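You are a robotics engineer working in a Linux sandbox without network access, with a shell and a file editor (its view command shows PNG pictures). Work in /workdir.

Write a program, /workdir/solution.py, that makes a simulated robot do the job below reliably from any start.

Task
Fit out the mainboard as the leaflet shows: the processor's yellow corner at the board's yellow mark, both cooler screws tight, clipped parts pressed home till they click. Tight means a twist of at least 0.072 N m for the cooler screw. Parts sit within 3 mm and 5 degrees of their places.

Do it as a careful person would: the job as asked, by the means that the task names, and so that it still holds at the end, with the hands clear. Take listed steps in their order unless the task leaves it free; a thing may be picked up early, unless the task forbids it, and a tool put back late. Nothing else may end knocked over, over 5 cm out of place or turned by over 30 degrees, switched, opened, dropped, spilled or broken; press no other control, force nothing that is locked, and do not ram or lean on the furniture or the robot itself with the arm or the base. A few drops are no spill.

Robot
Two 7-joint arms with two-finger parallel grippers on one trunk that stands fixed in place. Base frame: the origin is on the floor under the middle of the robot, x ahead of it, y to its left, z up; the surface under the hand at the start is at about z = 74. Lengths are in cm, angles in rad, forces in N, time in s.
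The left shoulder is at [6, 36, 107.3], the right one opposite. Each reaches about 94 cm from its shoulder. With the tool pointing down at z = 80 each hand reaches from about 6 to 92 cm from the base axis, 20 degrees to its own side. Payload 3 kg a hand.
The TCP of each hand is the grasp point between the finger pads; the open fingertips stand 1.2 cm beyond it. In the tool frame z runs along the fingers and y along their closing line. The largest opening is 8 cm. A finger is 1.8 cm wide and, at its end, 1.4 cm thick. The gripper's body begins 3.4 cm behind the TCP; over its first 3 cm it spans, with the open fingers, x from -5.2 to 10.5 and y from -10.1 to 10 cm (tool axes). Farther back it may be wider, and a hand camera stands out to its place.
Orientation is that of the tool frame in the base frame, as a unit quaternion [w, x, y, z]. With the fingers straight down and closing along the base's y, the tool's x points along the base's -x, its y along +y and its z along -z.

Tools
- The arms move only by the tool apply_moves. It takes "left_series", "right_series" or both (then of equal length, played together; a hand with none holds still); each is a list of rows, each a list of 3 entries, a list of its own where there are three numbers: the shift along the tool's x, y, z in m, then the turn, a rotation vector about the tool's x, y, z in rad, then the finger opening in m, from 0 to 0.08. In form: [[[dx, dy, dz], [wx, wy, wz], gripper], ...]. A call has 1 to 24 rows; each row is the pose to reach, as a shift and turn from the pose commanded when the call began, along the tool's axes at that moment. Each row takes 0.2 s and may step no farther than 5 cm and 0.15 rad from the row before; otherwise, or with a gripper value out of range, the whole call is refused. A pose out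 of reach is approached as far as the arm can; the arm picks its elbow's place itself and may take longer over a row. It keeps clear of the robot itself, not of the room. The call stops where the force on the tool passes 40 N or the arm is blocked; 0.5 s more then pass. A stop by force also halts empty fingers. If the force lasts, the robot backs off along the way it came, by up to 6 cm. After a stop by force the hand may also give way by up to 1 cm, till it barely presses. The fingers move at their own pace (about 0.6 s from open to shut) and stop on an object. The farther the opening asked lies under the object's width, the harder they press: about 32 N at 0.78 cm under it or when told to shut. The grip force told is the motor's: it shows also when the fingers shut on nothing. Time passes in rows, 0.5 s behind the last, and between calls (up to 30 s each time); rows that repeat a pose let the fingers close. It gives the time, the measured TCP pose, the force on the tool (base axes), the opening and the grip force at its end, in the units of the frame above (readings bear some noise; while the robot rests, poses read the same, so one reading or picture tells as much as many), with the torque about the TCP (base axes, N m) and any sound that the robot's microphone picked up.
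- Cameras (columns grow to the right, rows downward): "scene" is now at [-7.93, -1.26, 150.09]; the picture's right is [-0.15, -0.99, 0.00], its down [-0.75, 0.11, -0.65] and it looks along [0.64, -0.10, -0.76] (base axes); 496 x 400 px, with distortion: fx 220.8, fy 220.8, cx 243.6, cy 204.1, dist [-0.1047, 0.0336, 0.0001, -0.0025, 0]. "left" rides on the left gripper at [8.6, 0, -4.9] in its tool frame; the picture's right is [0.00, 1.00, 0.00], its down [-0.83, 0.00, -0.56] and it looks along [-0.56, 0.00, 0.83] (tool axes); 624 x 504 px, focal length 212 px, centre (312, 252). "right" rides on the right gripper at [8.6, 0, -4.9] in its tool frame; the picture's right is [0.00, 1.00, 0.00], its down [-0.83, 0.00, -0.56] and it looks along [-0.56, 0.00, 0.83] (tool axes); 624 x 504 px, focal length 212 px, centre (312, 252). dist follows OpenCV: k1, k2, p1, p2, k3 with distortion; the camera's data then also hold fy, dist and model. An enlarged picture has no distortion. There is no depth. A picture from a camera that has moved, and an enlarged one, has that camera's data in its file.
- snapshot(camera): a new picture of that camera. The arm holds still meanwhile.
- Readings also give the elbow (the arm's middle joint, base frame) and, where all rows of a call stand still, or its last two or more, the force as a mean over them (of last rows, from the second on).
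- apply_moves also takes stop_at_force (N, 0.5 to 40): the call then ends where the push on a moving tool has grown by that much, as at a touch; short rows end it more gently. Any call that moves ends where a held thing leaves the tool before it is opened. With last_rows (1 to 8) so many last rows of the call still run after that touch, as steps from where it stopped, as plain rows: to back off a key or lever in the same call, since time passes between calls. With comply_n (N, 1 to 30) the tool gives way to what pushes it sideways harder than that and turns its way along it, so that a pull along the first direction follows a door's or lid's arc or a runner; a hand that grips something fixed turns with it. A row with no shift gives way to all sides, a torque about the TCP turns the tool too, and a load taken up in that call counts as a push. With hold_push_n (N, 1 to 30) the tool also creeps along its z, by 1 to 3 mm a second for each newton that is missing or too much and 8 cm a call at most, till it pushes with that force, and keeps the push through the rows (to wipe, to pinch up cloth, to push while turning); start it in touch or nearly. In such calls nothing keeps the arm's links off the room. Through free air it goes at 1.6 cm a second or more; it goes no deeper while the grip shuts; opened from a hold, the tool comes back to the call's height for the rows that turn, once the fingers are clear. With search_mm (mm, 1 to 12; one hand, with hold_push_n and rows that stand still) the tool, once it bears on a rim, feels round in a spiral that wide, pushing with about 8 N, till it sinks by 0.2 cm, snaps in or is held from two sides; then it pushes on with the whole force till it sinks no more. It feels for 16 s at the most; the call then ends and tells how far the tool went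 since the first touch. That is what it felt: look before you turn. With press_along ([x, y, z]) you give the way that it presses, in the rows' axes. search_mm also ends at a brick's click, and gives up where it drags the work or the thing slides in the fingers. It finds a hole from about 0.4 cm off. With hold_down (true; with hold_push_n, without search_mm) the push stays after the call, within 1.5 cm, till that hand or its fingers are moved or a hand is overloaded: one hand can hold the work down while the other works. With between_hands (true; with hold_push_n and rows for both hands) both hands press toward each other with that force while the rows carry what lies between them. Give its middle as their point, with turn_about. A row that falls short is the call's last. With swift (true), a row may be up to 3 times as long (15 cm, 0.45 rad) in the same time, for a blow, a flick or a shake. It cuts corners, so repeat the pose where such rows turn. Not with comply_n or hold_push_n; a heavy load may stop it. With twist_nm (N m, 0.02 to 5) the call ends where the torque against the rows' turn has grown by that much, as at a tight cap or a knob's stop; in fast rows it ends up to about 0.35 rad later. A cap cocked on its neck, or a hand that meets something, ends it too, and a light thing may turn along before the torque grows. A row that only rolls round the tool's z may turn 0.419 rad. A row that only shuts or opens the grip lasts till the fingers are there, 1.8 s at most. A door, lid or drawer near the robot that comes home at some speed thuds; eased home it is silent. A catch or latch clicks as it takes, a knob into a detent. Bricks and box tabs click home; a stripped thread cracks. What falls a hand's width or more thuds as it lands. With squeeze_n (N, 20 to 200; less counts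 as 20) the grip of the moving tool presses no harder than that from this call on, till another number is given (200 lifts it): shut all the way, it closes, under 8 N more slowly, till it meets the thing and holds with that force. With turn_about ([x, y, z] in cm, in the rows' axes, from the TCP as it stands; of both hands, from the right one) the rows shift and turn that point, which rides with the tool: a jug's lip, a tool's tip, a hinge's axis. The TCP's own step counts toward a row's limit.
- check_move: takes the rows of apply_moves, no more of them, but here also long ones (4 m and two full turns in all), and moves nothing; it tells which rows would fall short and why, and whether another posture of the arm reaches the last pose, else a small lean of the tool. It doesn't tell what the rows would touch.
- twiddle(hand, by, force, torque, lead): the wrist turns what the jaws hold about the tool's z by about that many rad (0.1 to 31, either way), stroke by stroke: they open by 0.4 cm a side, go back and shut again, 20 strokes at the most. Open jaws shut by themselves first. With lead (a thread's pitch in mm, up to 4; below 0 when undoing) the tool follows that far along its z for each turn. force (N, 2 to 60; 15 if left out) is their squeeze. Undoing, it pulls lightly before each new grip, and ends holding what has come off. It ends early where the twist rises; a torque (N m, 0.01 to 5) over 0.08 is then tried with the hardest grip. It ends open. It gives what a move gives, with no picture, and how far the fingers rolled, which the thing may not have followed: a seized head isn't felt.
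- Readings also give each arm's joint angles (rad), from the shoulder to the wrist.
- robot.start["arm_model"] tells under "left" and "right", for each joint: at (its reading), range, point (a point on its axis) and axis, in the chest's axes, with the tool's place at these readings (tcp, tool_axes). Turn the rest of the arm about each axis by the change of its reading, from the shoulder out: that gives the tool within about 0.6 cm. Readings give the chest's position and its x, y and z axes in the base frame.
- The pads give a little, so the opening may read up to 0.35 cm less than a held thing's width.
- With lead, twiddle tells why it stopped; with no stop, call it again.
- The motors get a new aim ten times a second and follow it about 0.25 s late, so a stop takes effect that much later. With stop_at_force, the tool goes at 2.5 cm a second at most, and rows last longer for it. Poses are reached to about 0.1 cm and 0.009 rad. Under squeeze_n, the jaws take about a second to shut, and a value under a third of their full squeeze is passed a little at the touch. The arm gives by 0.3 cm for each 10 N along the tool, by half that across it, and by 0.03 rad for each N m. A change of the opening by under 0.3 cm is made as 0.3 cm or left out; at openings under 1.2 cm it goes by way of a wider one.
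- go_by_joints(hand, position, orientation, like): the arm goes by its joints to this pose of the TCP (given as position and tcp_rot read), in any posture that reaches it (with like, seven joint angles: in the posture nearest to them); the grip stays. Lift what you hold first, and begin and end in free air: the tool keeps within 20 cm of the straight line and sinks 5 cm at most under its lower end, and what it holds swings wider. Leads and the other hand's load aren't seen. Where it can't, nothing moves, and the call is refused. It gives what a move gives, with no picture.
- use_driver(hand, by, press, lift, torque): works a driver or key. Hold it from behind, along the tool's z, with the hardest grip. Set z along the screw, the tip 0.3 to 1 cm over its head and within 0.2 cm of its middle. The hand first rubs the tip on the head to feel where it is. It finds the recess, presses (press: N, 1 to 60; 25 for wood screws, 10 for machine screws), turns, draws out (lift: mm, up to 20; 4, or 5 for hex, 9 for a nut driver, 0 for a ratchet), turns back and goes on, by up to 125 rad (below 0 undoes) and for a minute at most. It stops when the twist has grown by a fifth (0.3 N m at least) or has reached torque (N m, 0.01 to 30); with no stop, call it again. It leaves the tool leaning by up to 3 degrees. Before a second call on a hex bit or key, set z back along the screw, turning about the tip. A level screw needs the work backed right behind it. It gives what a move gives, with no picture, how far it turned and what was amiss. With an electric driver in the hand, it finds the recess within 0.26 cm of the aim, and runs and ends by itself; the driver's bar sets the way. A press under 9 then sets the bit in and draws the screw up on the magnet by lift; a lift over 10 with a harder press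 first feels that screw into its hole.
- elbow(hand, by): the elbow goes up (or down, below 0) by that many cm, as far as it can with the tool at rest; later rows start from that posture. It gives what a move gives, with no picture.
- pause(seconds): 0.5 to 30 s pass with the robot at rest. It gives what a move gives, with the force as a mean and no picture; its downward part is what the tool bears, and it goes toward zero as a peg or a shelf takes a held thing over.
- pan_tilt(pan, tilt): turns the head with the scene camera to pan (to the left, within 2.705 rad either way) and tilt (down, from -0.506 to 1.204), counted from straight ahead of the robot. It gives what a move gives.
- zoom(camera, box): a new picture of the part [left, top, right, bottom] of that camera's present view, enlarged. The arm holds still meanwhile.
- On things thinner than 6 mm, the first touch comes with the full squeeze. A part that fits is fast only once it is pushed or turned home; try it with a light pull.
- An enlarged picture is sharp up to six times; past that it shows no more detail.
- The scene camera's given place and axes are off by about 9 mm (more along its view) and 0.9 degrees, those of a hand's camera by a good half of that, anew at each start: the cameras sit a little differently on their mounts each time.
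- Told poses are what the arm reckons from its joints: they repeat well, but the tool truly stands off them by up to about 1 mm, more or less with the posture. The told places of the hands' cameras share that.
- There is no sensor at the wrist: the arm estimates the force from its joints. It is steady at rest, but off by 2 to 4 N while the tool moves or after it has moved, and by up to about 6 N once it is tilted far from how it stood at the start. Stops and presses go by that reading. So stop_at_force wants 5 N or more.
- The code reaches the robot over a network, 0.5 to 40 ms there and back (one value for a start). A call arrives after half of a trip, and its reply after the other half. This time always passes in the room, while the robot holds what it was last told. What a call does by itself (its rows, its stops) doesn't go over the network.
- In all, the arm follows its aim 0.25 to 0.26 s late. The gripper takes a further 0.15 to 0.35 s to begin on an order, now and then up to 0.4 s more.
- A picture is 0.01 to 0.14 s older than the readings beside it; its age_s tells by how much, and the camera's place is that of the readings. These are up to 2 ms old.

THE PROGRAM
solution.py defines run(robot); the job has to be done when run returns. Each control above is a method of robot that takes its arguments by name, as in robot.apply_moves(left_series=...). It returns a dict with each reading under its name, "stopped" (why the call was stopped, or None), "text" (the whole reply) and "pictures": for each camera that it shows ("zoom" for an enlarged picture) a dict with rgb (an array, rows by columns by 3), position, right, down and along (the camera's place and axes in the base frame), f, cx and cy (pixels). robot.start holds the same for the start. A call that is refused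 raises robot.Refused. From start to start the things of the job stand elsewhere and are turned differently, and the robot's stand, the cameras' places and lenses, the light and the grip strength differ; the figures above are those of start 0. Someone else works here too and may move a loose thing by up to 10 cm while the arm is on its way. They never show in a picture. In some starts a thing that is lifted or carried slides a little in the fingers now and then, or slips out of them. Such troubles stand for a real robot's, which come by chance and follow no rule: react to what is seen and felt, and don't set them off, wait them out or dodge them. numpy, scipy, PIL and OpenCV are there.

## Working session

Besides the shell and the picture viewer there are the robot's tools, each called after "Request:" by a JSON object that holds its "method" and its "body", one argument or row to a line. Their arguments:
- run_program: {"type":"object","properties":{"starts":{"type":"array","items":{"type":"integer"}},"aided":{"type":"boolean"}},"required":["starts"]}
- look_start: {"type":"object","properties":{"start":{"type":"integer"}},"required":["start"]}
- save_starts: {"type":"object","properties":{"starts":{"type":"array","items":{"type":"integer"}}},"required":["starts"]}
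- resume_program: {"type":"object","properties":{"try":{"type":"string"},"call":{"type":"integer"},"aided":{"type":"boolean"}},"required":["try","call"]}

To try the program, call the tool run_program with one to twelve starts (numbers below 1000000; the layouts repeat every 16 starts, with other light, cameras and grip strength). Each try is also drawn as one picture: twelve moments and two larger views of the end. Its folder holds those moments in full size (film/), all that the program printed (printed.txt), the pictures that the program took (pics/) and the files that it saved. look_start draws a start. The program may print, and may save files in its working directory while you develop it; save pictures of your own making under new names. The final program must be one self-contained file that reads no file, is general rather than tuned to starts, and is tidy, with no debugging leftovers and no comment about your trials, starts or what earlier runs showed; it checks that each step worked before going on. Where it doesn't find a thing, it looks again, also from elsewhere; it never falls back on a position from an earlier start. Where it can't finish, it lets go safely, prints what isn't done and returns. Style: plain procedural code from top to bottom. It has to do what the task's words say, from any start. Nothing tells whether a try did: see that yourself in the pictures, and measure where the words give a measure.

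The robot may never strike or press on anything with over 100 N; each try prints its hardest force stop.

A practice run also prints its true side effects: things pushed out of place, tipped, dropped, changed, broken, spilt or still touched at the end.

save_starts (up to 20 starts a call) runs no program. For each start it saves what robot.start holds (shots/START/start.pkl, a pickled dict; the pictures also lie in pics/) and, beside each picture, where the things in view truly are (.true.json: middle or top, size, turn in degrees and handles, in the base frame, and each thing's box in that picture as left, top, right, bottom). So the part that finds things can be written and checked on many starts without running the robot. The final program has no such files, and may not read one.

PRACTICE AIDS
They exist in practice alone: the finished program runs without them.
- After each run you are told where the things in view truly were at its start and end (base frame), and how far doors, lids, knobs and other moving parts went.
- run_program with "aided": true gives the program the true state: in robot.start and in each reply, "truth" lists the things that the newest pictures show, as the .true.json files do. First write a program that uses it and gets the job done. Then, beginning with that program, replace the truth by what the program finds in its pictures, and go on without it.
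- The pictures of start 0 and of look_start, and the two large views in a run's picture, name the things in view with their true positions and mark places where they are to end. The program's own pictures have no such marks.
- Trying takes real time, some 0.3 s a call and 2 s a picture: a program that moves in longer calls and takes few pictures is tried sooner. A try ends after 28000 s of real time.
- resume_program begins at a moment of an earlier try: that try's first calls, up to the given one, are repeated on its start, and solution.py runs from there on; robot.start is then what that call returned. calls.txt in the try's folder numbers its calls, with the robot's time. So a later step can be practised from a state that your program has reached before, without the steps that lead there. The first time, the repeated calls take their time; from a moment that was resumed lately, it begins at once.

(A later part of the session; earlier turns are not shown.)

```bash
cd /workdir && cat src/d_see.py src/e_look.py
```

```text
# ---------------------------------------------------------------- pictures

def as_view(hand, picture):
    return SimpleNamespace(hand=hand, tool=tool(hand), width=width(hand), rgb=picture["rgb"], f=picture["f"],
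                           centre=np.array([picture["cx"], picture["cy"]]), maps=[],
                           open=np.ones(picture["rgb"].shape[:2], np.uint8))


def camera(view):
    """The camera's pose; its z looks ahead."""
    return view.tool @ S.mount[view.hand]


def pixels(view, local):
    """The pixels of points that are given in the camera's frame."""
    return view.centre + view.f * local[..., :2] / np.maximum(local[..., 2:], 0.5)


def project(view, points):
    return pixels(view, apply(inverse(camera(view)), points))


def in_picture(view, spots, margin=0):
    return ((spots >= margin) & (spots < np.array(view.rgb.shape[1::-1]) - margin)).all(-1)


def on_level(view, spots, z):
    """Where the pixels' rays meet the height z."""
    eye = camera(view)
    rays = np.append((spots - view.centre) / view.f, np.ones(spots.shape[:-1] + (1,)), -1) @ eye[:3, :3].T
    return eye[:3, 3] + rays * ((z - eye[2, 3]) / np.minimum(rays[..., 2], -0.05))[..., None]


def sharpness(view, point):
    """Pixels to a cm at this point."""
    return view.f / max(apply(inverse(camera(view)), point)[2], 3)


def step_up(value, edge, softness):
    return np.clip((value - edge) / softness + 0.5, 0, 1)


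def colour_maps(view):
    """A pyramid of maps: how much each pixel looks like each of the COLOURS, and its edge's direction."""
    if not view.maps:
        image = cv2.GaussianBlur(view.rgb.astype(np.float32), (0, 0), 0.8) * S.balance[view.hand]
        red, green, blue = cv2.split(image)
        a, b, value = red - (green + blue) / 2, (green - blue) * 0.866, image.max(2)
        saturation, hue = np.hypot(a, b) / (value + 10), np.degrees(np.arctan2(b, a))
        plain = 1 - step_up(saturation, 0.2, 0.12)
        value = value / np.percentile(value[plain >= np.percentile(plain, 70)], 65)
        across, down = cv2.Sobel(image, -1, 1, 0) / 8, cv2.Sobel(image, -1, 0, 1) / 8
        slope = np.sqrt((across ** 2 + down ** 2).mean(2)) + 1e-3
        weight = slope / (slope ** 2 + 9) / np.sqrt(slope ** 2 + 9)
        maps = [(1 - step_up(np.abs((hue - h + 180) % 360 - 180), 9 if abs(h) < 50 else 20, 8))
                * step_up(saturation, 0.22, 0.14) for h in HUES.values()]
        for name in ("orange", "gold"):
            maps[COLOURS.index(name)] *= step_up(saturation, 0.45, 0.15)
        for name in ("brown", "wood"):
            maps[COLOURS.index(name)] *= 1 - step_up(saturation, 0.55, 0.15)
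        maps += [plain * (1 - step_up(value, 0.68, 0.3)), plain * step_up(value, 1.17, 0.25),
                 plain * step_up(value, 1.12, 0.25), 0.5 * plain,
                 plain * step_up(cv2.GaussianBlur(slope, (0, 0), 2), 2.5, 3),
                 weight * (across ** 2 - down ** 2).mean(2), weight * 2 * (across * down).mean(2)]
        level = np.dstack(maps).astype(np.float32)
        for k in range(6):
            scaled = level.copy()
            scaled[..., -2:] /= np.linalg.norm(level[..., -2:], axis=2, keepdims=True) + 0.7 / 1.6 ** k
            view.maps.append(scaled.astype(np.float16))
            level = cv2.pyrDown(level)
    return view.maps


def cells(image, spots):
    spots = spots.astype(int)
    return spots[..., 1].clip(0, image.shape[0] - 1), spots[..., 0].clip(0, image.shape[1] - 1)


def look_up(view, level, spots, channel):
    maps = colour_maps(view)[level]
    return maps[(*cells(maps, spots / 2 ** level + 0.5 * (level > 0)), channel)] * view.open[cells(view.open, spots)]


def likeness(name, views, poses, blur):
    """How well the thing's colours and edges agree with the pictures in each of the poses, from 0 to 2."""
    model = model_of(name)
    sums = np.zeros((len(poses), 4))
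    for view in views:
        local = inverse(camera(view)) @ poses
        middles = local[:, :3, :3] @ model.middle + local[:, :3, 3]
        reach = model.radius * view.f / np.maximum(middles[:, 2:], 3)
        shown = in_picture(view, pixels(view, middles), -0.5 * reach) & (middles[:, 2] > 3)
        if not shown.any():
            continue
        level = int(np.clip(np.round(np.log2(blur * view.f / np.median(middles[shown, 2]))), 0, 5))
        sights = (np.einsum("ni,nij->nj", -middles, local[:, :3, :3]) @ SIGHTS.T).argmax(1)
        for sight in np.unique(sights[shown]):
            these = np.flatnonzero(shown & (sights == sight))
            axes, origin = local[these, :3, :3].transpose(0, 2, 1), local[these, None, :3, 3]
            edges, faces = (points[:70 if len(poses) > 3000 else None] for points in model.sketch[sight])
            spots = pixels(view, model.face[faces] @ axes + origin)
            seen = in_picture(view, spots)
            sums[these, 0] += (look_up(view, level, spots, model.colour[faces]) * seen).sum(1) / max(len(faces), 1)
            sums[these, 1] += seen.sum(1) / max(len(faces), 1)
            points = model.edge[edges] @ axes + origin
            spots = pixels(view, points)
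            u, v = np.moveaxis(pixels(view, points + 0.01 * model.tangent[edges] @ axes) - spots, -1, 0)
            seen = in_picture(view, spots)
            agree = (v * v - u * u) * look_up(view, level, spots, -2) - 2 * u * v * look_up(view, level, spots, -1)
            sums[these, 2] += (agree / (u * u + v * v + 1e-9) * seen).mean(1)
            sums[these, 3] += seen.mean(1)
    return sums[:, 0] / np.maximum(sums[:, 1], 0.8) + sums[:, 2] / np.maximum(sums[:, 3], 0.8)


LEVEL = np.array([1, 1, 0, 0, 0, 1])  # the freedom of a thing that rests on the table
FREE = np.ones(6)


def jiggled(name, poses, count, blur, freedom, axes=np.eye(4)):
    """For each pose, itself and others near it, moved along and about the given axes."""
    model = model_of(name)
    steps = S.random.normal(size=(len(poses), count, 6)) * freedom * np.repeat([blur, 1.3 * blur / model.radius], 3)
    steps[:, 0] = 0
    turns = Rotation.from_rotvec(steps[..., 3:].reshape(-1, 3) @ axes[:3, :3].T).as_matrix()
    result = np.repeat(poses[:, None], count, 1)
    middles = result[..., :3, :3] @ model.middle + result[..., :3, 3] + steps[..., :3] @ axes[:3, :3].T
    result[..., :3, :3] = turns.reshape(len(poses), count, 3, 3) @ result[..., :3, :3]
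    result[..., :3, 3] = middles - result[..., :3, :3] @ model.middle
    return result


def best_distinct(name, poses, scores, count, gap):
    """The indices of the best poses that differ from each other."""
    model = model_of(name)
    marks = (model.middle + np.diag(model.half)) @ poses[:, :3, :3].transpose(0, 2, 1) + poses[:, None, :3, 3]
    left, chosen = np.argsort(-scores)[:2000], []
    while len(left) and len(chosen) < count:
        chosen.append(left[0])
        left = left[np.linalg.norm(marks[left] - marks[left[0]], axis=2).max(1) > gap]
    return chosen


def climb(name, views, poses, blurs, freedom=LEVEL, axes=np.eye(4), count=24):
    """Improves the best of the guessed poses at ever finer blur; gives poses and scores, best first."""
    scores = likeness(name, views, poses, blurs[0])
    for blur in blurs:
        poses = poses[best_distinct(name, poses, scores, count, 2.5 * blur)]
        for scale in (1, 0.7, 0.5, 0.35):
            near = jiggled(name, poses, 6 + 6 * int(np.count_nonzero(freedom)), blur * scale, freedom, axes)
            scores = likeness(name, views, near.reshape(-1, 4, 4), blur).reshape(near.shape[:2])
            poses, scores = near[np.arange(len(near)), scores.argmax(1)], scores.max(1)
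        count = max(4, count // 2)
    order = best_distinct(name, poses, scores, count, 2.5 * blurs[-1])
    return poses[order], scores[order]


def guesses(name, views, postures, count, wanted):
    """Random poses that put a coloured point of the thing on a pixel of that colour.

    The postures are poses at the origin. wanted tells for points on the table whether to look there.
    """
    model = model_of(name)
    poses = []
    for colour in np.unique(model.colour):
        spots = []
        for view in views:
            weights = colour_maps(view)[1][..., colour] * view.open[::2, ::2]
            rows_, columns = np.nonzero(weights > 0.4)
            spots.append(np.column_stack([columns, rows_]) * 2.0 + 0.5)
        spots = [s[wanted(on_level(view, s, TABLE + 1))] for view, s in zip(views, spots)]
        share = count / len(np.unique(model.colour)) / max(1, sum(map(len, spots)))
        for view, found in zip(views, spots):
            number = int(share * len(found))
            if number:
                yaws = np.tile(np.eye(4), (number, 1, 1))
                yaws[:, :3, :3] = Rotation.from_euler("z", S.random.uniform(0, 2 * np.pi, (number, 1))).as_matrix()
                turned = yaws @ np.array(postures)[S.random.integers(len(postures), size=number)]
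                points = S.random.choice(model.face[model.colour == colour], number)
                points = np.einsum("nij,nj->ni", turned[:, :3, :3], points) + turned[:, :3, 3]
                turned[:, :2, 3] += (on_level(view, S.random.choice(found, number), points[:, 2]) - points)[:, :2]
                poses.append(turned)
    return np.concatenate(poses) if poses else np.zeros((0, 4, 4))


def find_edges(image, spots, normals, reach):
    """The offset of the nearest clear edge along each normal, in pixels, and its contrast."""
    offsets = np.arange(-reach - 1, reach + 1.01, 0.5)
    profile = 0
    for sideways in (-1.5, 0, 1.5):
        grid = (spots + sideways * normals[:, ::-1] * [1, -1])[:, None] + offsets[:, None] * normals[:, None] - 0.5
        profile = profile + cv2.remap(image, grid.astype(np.float32), None, cv2.INTER_LINEAR,
                                      borderMode=cv2.BORDER_REPLICATE) / 3
    slope = np.linalg.norm(profile[:, 2:] - profile[:, :-2], axis=-1)
    before, middle, after = slope[:, :-2], slope[:, 1:-1], slope[:, 2:]
    peaks = middle * (middle >= before) * (middle > after)
    best = np.arange(len(spots)), (np.sqrt(peaks) * np.exp(-1.4 * (offsets[2:-2] / reach) ** 2)).argmax(1)
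    bend = np.minimum(before - 2 * middle + after, -1e-6)
    return offsets[2:-2][best[1]] + np.clip(0.25 * (before - after) / bend, -0.5, 0.5)[best], peaks[best]


def placed(boxes, pose):
    return pose @ boxes[0], boxes[1]


def joined(*groups):
    return np.concatenate([g[0] for g in groups]), np.concatenate([g[1] for g in groups])


def fingers_in(view):
    poses, halves = hand_boxes(view.width)
    return view.tool @ poses[:6], halves[:6]


def refine(name, views, pose, prior, spread, pivot, others=None, reach=0.15):
    """Fits the thing's edges to the pictures. Gives the pose and the share of its edges that were found.

    The pose may leave the prior by about the spread, along and about the pivot's axes.
    """
    model = model_of(name)
    images = [cv2.GaussianBlur(view.rgb.astype(np.float32), (0, 0), 0.8) for view in views]
    seen = []
    for view in views:
        eye = camera(view)[:3, 3]
        chosen = np.flatnonzero(visible_edges(model, apply(inverse(pose), eye), model.cores))
        points = apply(pose, model.edge[chosen])
        clear = in_picture(view, project(view, points), 6) & (points[:, 2] > TABLE - 0.1)
        hiding = fingers_in(view)
        seen.append(chosen[clear & ~covered(points, eye, joined(hiding, others) if others else hiding)])
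    if sum(map(len, seen)) < 20:
        return pose, 0.0
    for stage in reach * np.array([1, 0.7, 0.5, 0.35, 0.25, 0.25]):
        slopes, misses, weights, limits = [], [], [], []
        for view, image, chosen in zip(views, images, seen):
            if len(chosen) == 0:
                continue
            points = apply(pose, model.edge[chosen])
            spots = project(view, points)
            along = unit(project(view, apply(pose, model.edge[chosen] + 0.01 * model.tangent[chosen])) - spots)
            normals = along[:, ::-1] * [1, -1]
            scale = sharpness(view, points.mean(0))
            span = np.ceil(max(2.5, stage * scale) * 2) / 2
            offsets, contrast = find_edges(image, spots, normals, span)
            slope = np.column_stack([((project(view, points + 0.001 * axis) - spots) * normals).sum(1) * 1000
                                     for axis in pivot[:3, :3].T])
            slopes.append(np.hstack([slope, np.cross(apply(inverse(pivot), points), slope)]))
            misses.append(offsets)
            weights.append(np.minimum(contrast / 10, 1) * (contrast > 2.2))
            limits.append(np.tile([span / 4, max(1.2, 0.025 * scale)], (len(chosen), 1)))
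        slopes, misses, weights, limits = map(np.concatenate, (slopes, misses, weights, limits))
        away = inverse(pivot) @ pose @ inverse(prior) @ pivot
        away = np.append(away[:3, 3], rotation_vector(away))
        firmness = np.diag(max(10, len(misses) / 25) / np.square(spread))
        step = np.zeros(6)
        for _ in range(8):
            weighted = slopes.T * weights / (1 + ((misses - slopes @ step) / limits[:, 0]) ** 2)
            step = np.linalg.solve(weighted @ slopes + firmness, weighted @ misses - firmness @ away)
        pose = pivot @ nudge(step) @ inverse(pivot) @ pose
    return pose, float(np.mean((np.abs(misses - slopes @ step) < limits[:, 1]) & (weights > 0)))


# ---------------------------------------------------------------- the board's dots

def gold_dots(view, board):
    """The pixels of small yellow spots."""
    red, green, blue = cv2.split(view.rgb.astype(np.float32))
    yellow = (red + green) / 2 - blue
    size = max(0.058 * sharpness(view, on_level(view, np.array(view.rgb.shape[1::-1]) / 2, board[2, 3])), 0.9)
    peak = cv2.GaussianBlur(yellow, (0, 0), size) - cv2.GaussianBlur(yellow, (0, 0), 2.2 * size)
    v, u = np.nonzero((peak == cv2.dilate(peak, np.ones((int(2 * size) * 2 + 1,) * 2))) & (peak > 3))
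    inner = in_picture(view, np.column_stack([u, v]), 3 * size + 2)
    u, v = u[inner], v[inner]
    du, dv = (peak[v, u + 1] - peak[v, u - 1]) / 2, (peak[v + 1, u] - peak[v - 1, u]) / 2
    uu, vv = peak[v, u + 1] + peak[v, u - 1] - 2 * peak[v, u], peak[v + 1, u] + peak[v - 1, u] - 2 * peak[v, u]
    uv = (peak[v + 1, u + 1] + peak[v - 1, u - 1] - peak[v + 1, u - 1] - peak[v - 1, u + 1]) / 4
    bend = uu * vv - uv * uv
    spots = np.column_stack([u - (vv * du - uv * dv) / (bend + 1e-9), v - (uu * dv - uv * du) / (bend + 1e-9)])
    return spots[bend > 0.15 * (uu + vv) ** 2] + 0.5


def match_dots(view, board, doubt):
    """Pairs the picture's dots with the board's, if the board is within doubt cm of this pose.

    Gives the board's pose as this picture shows it, and the paired dots and pixels; or None.
    """
    spots = gold_dots(view, board)
    found = apply(inverse(board), on_level(view, spots, board[2, 3]))[:, :2]
    spots, found = (a[(np.abs(found) < 12 + doubt).all(1)] for a in (spots, found))
    if len(spots) < 7:
        return None
    best, middle, bins = 0, found.mean(0), np.arange(-doubt, doubt + 0.05, 0.05)
    for scale in 1 + 0.01 * np.arange(-int(3 * doubt), int(3 * doubt) + 1):
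        for angle in 0.7 * np.arange(-int(3 * doubt), int(3 * doubt) + 1):
            moved = middle + scale * (found - middle) @ turn("z", angle)[:2, :2].T
            offsets = (DOTS[None, :, :2] - moved[:, None]).reshape(-1, 2)
            votes = np.histogram2d(*offsets[(np.abs(offsets) < doubt).all(1)].T, bins=[bins, bins])[0]
            votes = cv2.GaussianBlur(votes, (0, 0), 1.2, borderType=cv2.BORDER_CONSTANT)
            if votes.max() > best:
                best, aligned = votes.max(), moved + bins[list(np.unravel_index(votes.argmax(), votes.shape))] + 0.025
    if not best:
        return None
    gaps, nearest = cKDTree(DOTS[:, :2]).query(aligned)
    paired, six = gaps < 0.15, np.zeros(6)
    pivot, scale = board @ shift(*middle), sharpness(view, apply(board, [*middle, 0]))
    spread = doubt * np.array([0.5, 0.5, 0.3, 0.006, 0.006, 0.02])

    def moved_board(six):
        return pivot @ nudge(six) @ inverse(pivot) @ board

    def misses(six):
        seen = project(view, apply(moved_board(six), DOTS[nearest[paired]]))
        return np.append((seen - spots[paired]) / (0.01 * scale), six / spread)

    for gate in (0.1, 0.06, 0.04):
        if paired.sum() < 7:
            return None
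        six = least_squares(misses, six, loss="soft_l1", x_scale=spread).x
        gaps, nearest = cKDTree(project(view, apply(moved_board(six), DOTS))).query(spots)
        paired = gaps < gate * scale
    if paired.sum() < max(7, 0.25 * len(spots)):
        return None
    return moved_board(six), DOTS[nearest[paired]], spots[paired]


def calibrate(matches, board):
    """Finds how each camera sits on its hand from the dots in several views. Gives the board's pose."""
    spread = np.concatenate([[0.7] * 3, [0.015] * 3] * 2 + [[3, 3, 0.05, 0.0005, 0.0005, 0.2]]
                            + [[0.025] * 3 + [0.001] * 3] * len(matches))

    def misses(unknown):
        sixes = unknown.reshape(-1, 6)
        result = [unknown / spread]
        for (view, dots, spots), slack in zip(matches, sixes[3:]):
            eye = camera(view) @ nudge(sixes[HANDS.index(view.hand)]) @ nudge(slack)
            result.append((pixels(view, apply(inverse(eye) @ board @ nudge(sixes[2]), dots)) - spots).ravel() / 0.4)
        return np.concatenate(result)

    sixes = least_squares(misses, 0 * spread, x_scale=spread).x.reshape(-1, 6)
    S.mount = {hand: S.mount[hand] @ nudge(six) for hand, six in zip(HANDS, sixes)}
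    return board @ nudge(sixes[2])

# ---------------------------------------------------------------- looking

def photograph(hand, target, half):
    """An enlarged picture that shows half cm all round the target."""
    rest()
    plain = S.plain[hand]
    size = np.array(plain.rgb.shape[1::-1])
    local = apply(inverse(tool(hand) @ S.mount[hand]), target)
    span = size * np.clip(half * plain.f * np.linalg.norm(local) / max(local[2], 1) ** 2 / size[1], 1 / 14, 0.499)
    middle = np.clip(pixels(plain, local), span, size - span)
    reply = call("zoom", camera=hand, box=np.round(np.append(middle - span, middle + span)).astype(int).tolist())
    return as_view(hand, reply["pictures"]["zoom"])


def view_pose(hand, target, distance, yaw, lean, ahead):
    """The tool's pose whose camera sees the target from this distance, ahead degrees off the tool's z."""
    rotation = turn("z", yaw) @ turn("y", -lean) @ DOWN
    eye = target - distance * apply(rotation @ turn("y", -ahead), [0, 0, 1])
    return shift(*(eye - apply(rotation, S.mount[hand][:3, 3]))) @ rotation


def view_poses(hand, target, distance, around, lean):
    """Poses in reach that see the target, turned by about around degrees from the usual one; the best first."""
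    options = [(abs(more) / 40 + abs(leaning - lean) / 20 + abs(ahead - 18) / 18 + 4 * (farther - 1),
                view_pose(hand, target, distance * farther, outward(hand, target) + around + more, leaning, ahead))
               for more in (0, -25, 25, -50, 50, -80, 80) for leaning in {lean, 0, 15, 30}
               for ahead in (4, 18, 32) for farther in (1, 1.3, 1.7)]
    poses = np.array([pose for _, pose in sorted(options, key=lambda option: option[0])])
    angles, room = postures(hand, poses)
    return poses[(room > 0.15) & (gaps(poses, carried(hand), obstacles()) > 2) & (arm_gaps(hand, angles) > 1)]


def look_at(target, distance, half, around=0, lean=0, hands=HANDS):
    """Looks at the target with the nearest hand that is free and gets there."""
    for hand in sorted(hands, key=lambda hand: np.linalg.norm(shoulder(hand) - target)):
        for pose in [] if S.held[hand] else view_poses(hand, target, distance, around * side_of(hand), lean)[:4]:
            try:
                travel(hand, pose)
                return photograph(hand, target, half)
            except Trouble:
                continue
    raise Trouble("no camera can be brought near")


def start_up(robot):
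    S.robot, S.reading, S.models, S.things = robot, robot.start, {}, {}
    S.sounds, S.seats, S.fallen = "", {}, {}
    S.random = np.random.default_rng(0)
    S.arms, S.chest = robot.start["arm_model"], shift(*robot.start["chest position"])
    S.chest[:3, :3] = np.transpose(robot.start["chest axes"])
    S.opening, S.held = dict.fromkeys(HANDS, 8.0), dict.fromkeys(HANDS)
    S.aim, S.resting, S.mount = {hand: tool(hand) for hand in HANDS}, True, {}
    S.balance = {hand: np.ones(3, np.float32) for hand in HANDS}
    S.plain = {hand: as_view(hand, robot.start["pictures"][hand]) for hand in HANDS}
    for hand in HANDS:
        picture = robot.start["pictures"][hand]
        told = shift(*picture["position"])
        told[:3, :3] = Rotation.from_matrix(np.transpose([picture[k] for k in ("right", "down", "along")])).as_matrix()
        S.mount[hand] = inverse(tool(hand)) @ told
```

```bash
cd /workdir && cat src/f_find.py src/f_locate.py
```

```text
# ---------------------------------------------------------------- finding the things

UPRIGHT_CARD = shift(z=TABLE + 0.6)
POSTURES = {  # how each thing may rest, apart from its place and its turn about the vertical
    "board": [shift(z=TABLE + 1.6)],
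    "leaflet": [shift(z=TABLE + 0.4) @ turn("y", 30)],
    "processor": [shift(z=TABLE + 1.5)],
    "driver": [shift(z=TABLE + 0.65)],
    "screw": [shift(z=TABLE + 0.17) @ turn("y", 75)],
    "memory": [UPRIGHT_CARD],
    "network card": [UPRIGHT_CARD],
    "video card": [UPRIGHT_CARD] + [shift(z=TABLE + 0.4 + 1.9 * np.sin(np.radians(abs(lean)))) @ turn("x", lean)
                                    for lean in (25, 50, 70, 90, 90, 90)],
}
ON_TABLE = {"screw": POSTURES["screw"], "video card": [shift(z=TABLE + 1.97) @ turn("x", 90)], "memory": [],
            "network card": []}  # how a thing is laid on the bare table, if not upright
IN_HOLDER = {"memory 1": flat(-1, -10.4, 0.6, -90), "memory 2": flat(-1, -6, 0.6, -90),
             "network card": shift(-1.4, 0.64, 0.6), "video card": shift(-2.4, 8.66, 0.6)}
IN_STAND = shift(4.2, 0, 0.65)
CARDS, SCREWS = tuple(IN_HOLDER), ("screw 1", "screw 2")


def middle_of(name):
    return apply(S.things[name], model_of(name).middle)


def balance_white(views):
    """Takes the table for grey."""
    for hand in HANDS:
        colours = np.concatenate([view.rgb[::6, ::6].reshape(-1, 3) for view in views if view.hand == hand]) + 1.0
        S.balance[hand] = (1 / np.median(colours / colours.mean(1, keepdims=True), 0)).astype(np.float32)


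def table_edge(views):
    """The x at which the table begins."""
    xs = np.arange(15, 60, 0.25)
    points = np.stack(np.broadcast_arrays(xs[:, None], np.arange(-55, 56, 2), TABLE), -1)
    rises = []
    for view in views:
        near, far = (project(view, points + [dx, 0, 0]) for dx in (-1.5, 1.5))
        grey = np.log(view.rgb.mean(2) + 5)
        rise = grey[cells(grey, far)] - grey[cells(grey, near)]
        rises.append(np.where(in_picture(view, near) & in_picture(view, far), rise.clip(-0.3, 0.3), np.nan))
    rises = np.hstack(rises)
    return xs[(np.nansum(rises, 1) / (np.isfinite(rises).sum(1) + 10)).argmax()]


def blanked(views, names):
    """The views with the floor, the fingers and the named things wiped out."""
    signs = np.array([(x, y, z) for x in (-1, 1) for y in (-1, 1) for z in (-1, 1)])
    copies = []
    for view in views:
        spots = np.stack(np.meshgrid(*map(np.arange, view.rgb.shape[1::-1])), -1)[::4, ::4]
        mask = (on_level(view, spots, TABLE)[..., 0] > S.table_edge - 1).astype(np.uint8)
        mask = cv2.resize(mask, view.rgb.shape[1::-1])
        for pose, half in zip(*joined(fingers_in(view), *map(boxes_of, names))):
            corners = project(view, apply(pose, signs * (half + 0.15))).clip(-5000, 5000)
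            cv2.fillConvexPoly(mask, cv2.convexHull(corners.astype(np.int32)), 0)
        copies.append(SimpleNamespace(**{**vars(view), "open": mask}))
    return copies


def blurs_for(name, views, point, coarsest):
    finest = max(0.8 / max(sharpness(view, point) for view in views), 0.012 * model_of(name).radius)
    return np.geomspace(max(coarsest, finest), finest, 4)


def search(name, views, near=(60, 0), within_=100.0, count=24):
    """Looks for a thing near a point. Gives poses and scores, best first."""
    def wanted(points):
        return np.hypot(*(points[:, :2] - near[:2]).T) < within_

    model = model_of(name)
    poses = guesses(name, views, POSTURES.get(name.rstrip(" 12"), [shift(z=TABLE)]), 6000, wanted)
    if name == "leaflet":
        poses = poses[poses[:, 1, 1] > 0.7]  # it faces the robot
    if not len(poses):
        return poses, np.zeros(0)
    blurs = blurs_for(name, views, poses[:, :3, 3].mean(0), 0.14 * model.radius)
    return climb(name, views, poses, blurs, count=count)


def known(*left_out):
    return [name for name in S.things if name not in left_out and name not in [h[0] for h in S.held.values() if h]]


def find_holder(views):
    """Finds the card holder by the memory sticks in it, and takes the cards to stand in their places."""
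    sticks = search("memory", blanked(views, known()), count=64)[0]
    poses = np.concatenate([sticks @ inverse(IN_HOLDER[name]) for name in ("memory 1", "memory 2")])
    scores = likeness("holder", views, poses, 0.3)
    for name in ("memory 1", "memory 2"):
        scores += likeness(name, views, poses @ IN_HOLDER[name], 0.3)
    S.things["holder"] = climb("holder", views, poses[[scores.argmax()]], [0.2, 0.1])[0][0]
    for name in ("memory 1", "memory 2", "network card"):
        S.things[name] = S.things["holder"] @ IN_HOLDER[name]


def specks(views):
    """The places of small things that lie on the bare table, the clearest first."""
    found = []
    for view in blanked(views, known()):
        grey = np.log(cv2.GaussianBlur(view.rgb.astype(np.float32).mean(2), (0, 0), 0.8) + 8)
        rough = np.abs(grey - cv2.GaussianBlur(grey, (0, 0), 3)).clip(0, 0.15)
        speck = (cv2.GaussianBlur(rough, (0, 0), 4) - 1.7 * cv2.GaussianBlur(rough * view.open, (0, 0), 12))
        speck *= cv2.erode(view.open, np.ones((9, 9)), borderValue=0)
        v, u = np.nonzero((speck == cv2.dilate(speck, np.ones((15, 15)))) & (speck > 0.004))
        found += zip(speck[v, u], on_level(view, np.column_stack([u, v]), TABLE + 0.4))
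    places = []
    for _, place in sorted(found, key=lambda pair: -pair[0]):
        if S.table_edge + 2.5 < place[0] < 100 and all(np.linalg.norm(place - other) > 2 for other in places):
            places.append(place)
    return places


def take_stock(views):
    """Gives each thing the place where it most likely is."""
    for name in ("stand", "holder", "leaflet", "video card", "block", "rest", "frame", "low sink", "tall sink",
                 "drive sink", "chipset sink", "fan", "cooler"):
        if name == "holder":
            find_holder(views)
            continue
        region = {"video card": lambda: (middle_of("holder"), 28),
                  "leaflet": lambda: (middle_of("board") + [35, 0, 0], 28)}.get(name, tuple)()
        poses, scores = search(name, blanked(views, known(name, "holder" if name == "video card" else "")), *region)
        print(name, np.round(scores[:3], 2), show(poses[0]))  #dbg
        if len(poses):
            S.things[name] = poses[0]
        if name == "stand":
            S.things["driver"] = S.things[name] @ IN_STAND
    S.things["processor"] = raised(S.things["rest"], 1.5)


def survey():
    """Pictures of the whole table from high up."""
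    views = []
    for hand, y, xs in (("right", -40, (32, 50, 66)), ("left", 36, (32, 50, 66)), ("left", 0, (66, 50, 32))):
        for x in xs:
            travel(hand, shift(x + 8.6, y, 108) @ turn("y", -15 if x > 60 else 0) @ DOWN)
            views.append(as_view(hand, call("zoom", camera=hand, box=[156, 30, 468, 282])["pictures"]["zoom"]))
            keep("survey", views[-1])  #dbg
    return views


def find_board_and_mounts(board):
    """Looks at the board from several sides with each camera."""
    matches = []
    for hand in HANDS[::-1]:
        for around, lean in ((0, 0), (-60, 20), (-120, 0), (-30, -25)):
            view = look_at(board[:3, 3], 20, 8, around, lean, [hand])
            match = match_dots(view, board, 1.5)
            print(hand, around, lean, match and (show(match[0]), len(match[1])), joints(hand))  #dbg
            keep("board", view)  #dbg
            if match:
                matches.append((view, *match[1:]))
    return calibrate(matches, board)


def fit(name, views, pose, doubt, freedom=LEVEL):
    """Fits a thing that is within about doubt cm of the pose to close views. Gives its pose and its match."""
    model = model_of(name)
    blurs = blurs_for(name, views, apply(pose, model.middle), doubt)
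    pose = climb(name, views, jiggled(name, pose[None], 300, doubt, freedom)[0], blurs, freedom, count=8)[0][0]
    spread = np.where(freedom, np.repeat([0.5, 0.5 / model.radius], 3), [0.02, 0.02, 0.04, 0.002, 0.002, 0.002])
    others = obstacles(name, "holder") if S.things else None
    return refine(name, views, pose, pose, spread, shift(*apply(pose, model.middle)), others, 3 * blurs[-1])


def clear_match(name):
    """The share of its edges that shows a thing to be where it was fitted."""
    return 0.5 if name in SCREWS else 0.58 if name in CARDS or name == "driver" else 0.72


def yellow_corner(view, pose):
    """The processor's pose, turned so that the yellow corner is at its -x, -y; None if that does not show."""
    image = cv2.GaussianBlur(view.rgb.astype(np.float32), (0, 0), 2) * S.balance[view.hand]
    poses = [pose @ turn("z", 90 * k) for k in range(4)]
    red, green, blue = image[cells(image, project(view, [apply(p, [-1.25, -1.25, 0.44]) for p in poses]))].T
    yellow = (np.minimum(red, green) - blue) / (red + 10)
    print("yellow", yellow)  #dbg
    return poses[yellow.argmax()] if yellow.max() > np.sort(yellow)[-2] + 0.15 else None


def put(name, pose):
    """Notes where a thing is. The board takes the parts on it along."""
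    S.things[name] = pose
    if name == "board":
        S.things.update({part: pose @ seat for part, seat in S.seats.items()})


def levelled(pose):
    return flat(*pose[:3, 3], heading(pose))


def inspect(name, pose):
    """Looks from close by whether the thing is near this pose, and if so notes where it is."""
    model = model_of(name)
    target, views = apply(pose, model.middle), []
    if name == "board":
        match = match_dots(look_at(target, 20, 9), pose, 1.5)
        if match:
            put(name, levelled(match[0]))
        return bool(match)
    for around, lean, freedom in ((0, 0, LEVEL), (-70, 20, FREE)):
        views.append(look_at(target, 11 + model.radius, 1.2 * model.radius + 2, around, lean))
        guess = pose
        if name in SCREWS and pose[2, 2] < 0.9:
            guess = [*search(name, blanked(views, known(name)), target, 2.5)[0], pose][0]
        found, match = fit(name, views, guess, 0.1 if name in SCREWS else 0.4, freedom)
        keep(name, views[-1], pose=found)  #dbg
        print("inspect", name, show(pose), show(found), round(match, 2), likeness(name, views, found[None], 0.05))  #dbg
        if name == "processor":
            found = yellow_corner(views[-1], found)
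        if match > clear_match(name) and found is not None and (name != "video card" or freedom is FREE):
            put(name, found)
            return True
        if match < 0.3 and name != "video card":
            break
    return False


def candidates(name, views, near, radius):
    """The poses near a point at which the views suggest the thing to be, the likeliest first."""
    if name not in SCREWS:
        carriers = {"processor": "rest", "driver": "stand"}.get(name, "holder" if name in CARDS else None)
        return search(name, blanked(views, known(name, carriers)), near, radius)[0][:3]
    lying = [shift(*place[:2]) @ shift(-0.65) @ POSTURES["screw"][0] for place in specks(views)]
    standing = [S.things["block"] @ shift(x, 0, 0.8) for x in (-1.8, 1.8)]
    lying = [pose for pose in lying if np.linalg.norm(pose[:2, 3] - near[:2]) < radius]
    others = [middle_of(other) for other in SCREWS if other != name and other in S.things]
    return [pose for pose in lying[:3] + standing + lying[3:10]
            if all(np.linalg.norm(apply(pose, model_of(name).middle) - other) > 1.2 for other in others)]


def locate(name):
    """Measures where a thing is. If it is not where it was, looks round that place and then everywhere."""
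    if name in S.fallen:
        S.things[name] = S.fallen.pop(name)
    elif name in S.things and inspect(name, S.things[name]):
        return
    last = S.things.get(name)
    near = middle_of("board") if last is None else np.append(middle_of(name)[:2], TABLE)
    for radius in ([] if last is None else [14 + model_of(name).radius]) + [100]:
        views = survey() if radius == 100 else [look_at(near, 32, radius, around) for around in (0, -80)]
        [keep("wide", view) for view in views if radius < 100]  #dbg
        S.things.pop(name, None)
        poses = candidates(name, views, near, radius)
        for pose in poses:
            S.things[name] = pose
            if inspect(name, pose):
                return
    S.things.pop(name, None)
    raise Trouble(f"the {name} is not to be seen")


def prepare():
    """Finds all things, and how the cameras sit on the hands."""
    views = survey()
    balance_white(views)
    S.table_edge = table_edge(views)
    S.things["board"] = search("board", blanked(views, []))[0][0]
    take_stock(views)
    S.things = {"board": find_board_and_mounts(S.things["board"])}
    take_stock(views)
    S.survey = views  #dbg
    checkpoint("stock")  #dbg
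    for pose in candidates(SCREWS[0], views, middle_of("block"), 35):
        missing = [name for name in SCREWS if name not in S.things]
        if missing and all(np.linalg.norm(pose[:3, 3] - middle_of(name)) > 1.8 for name in SCREWS if name in S.things):
            inspect(missing[0], pose)
```

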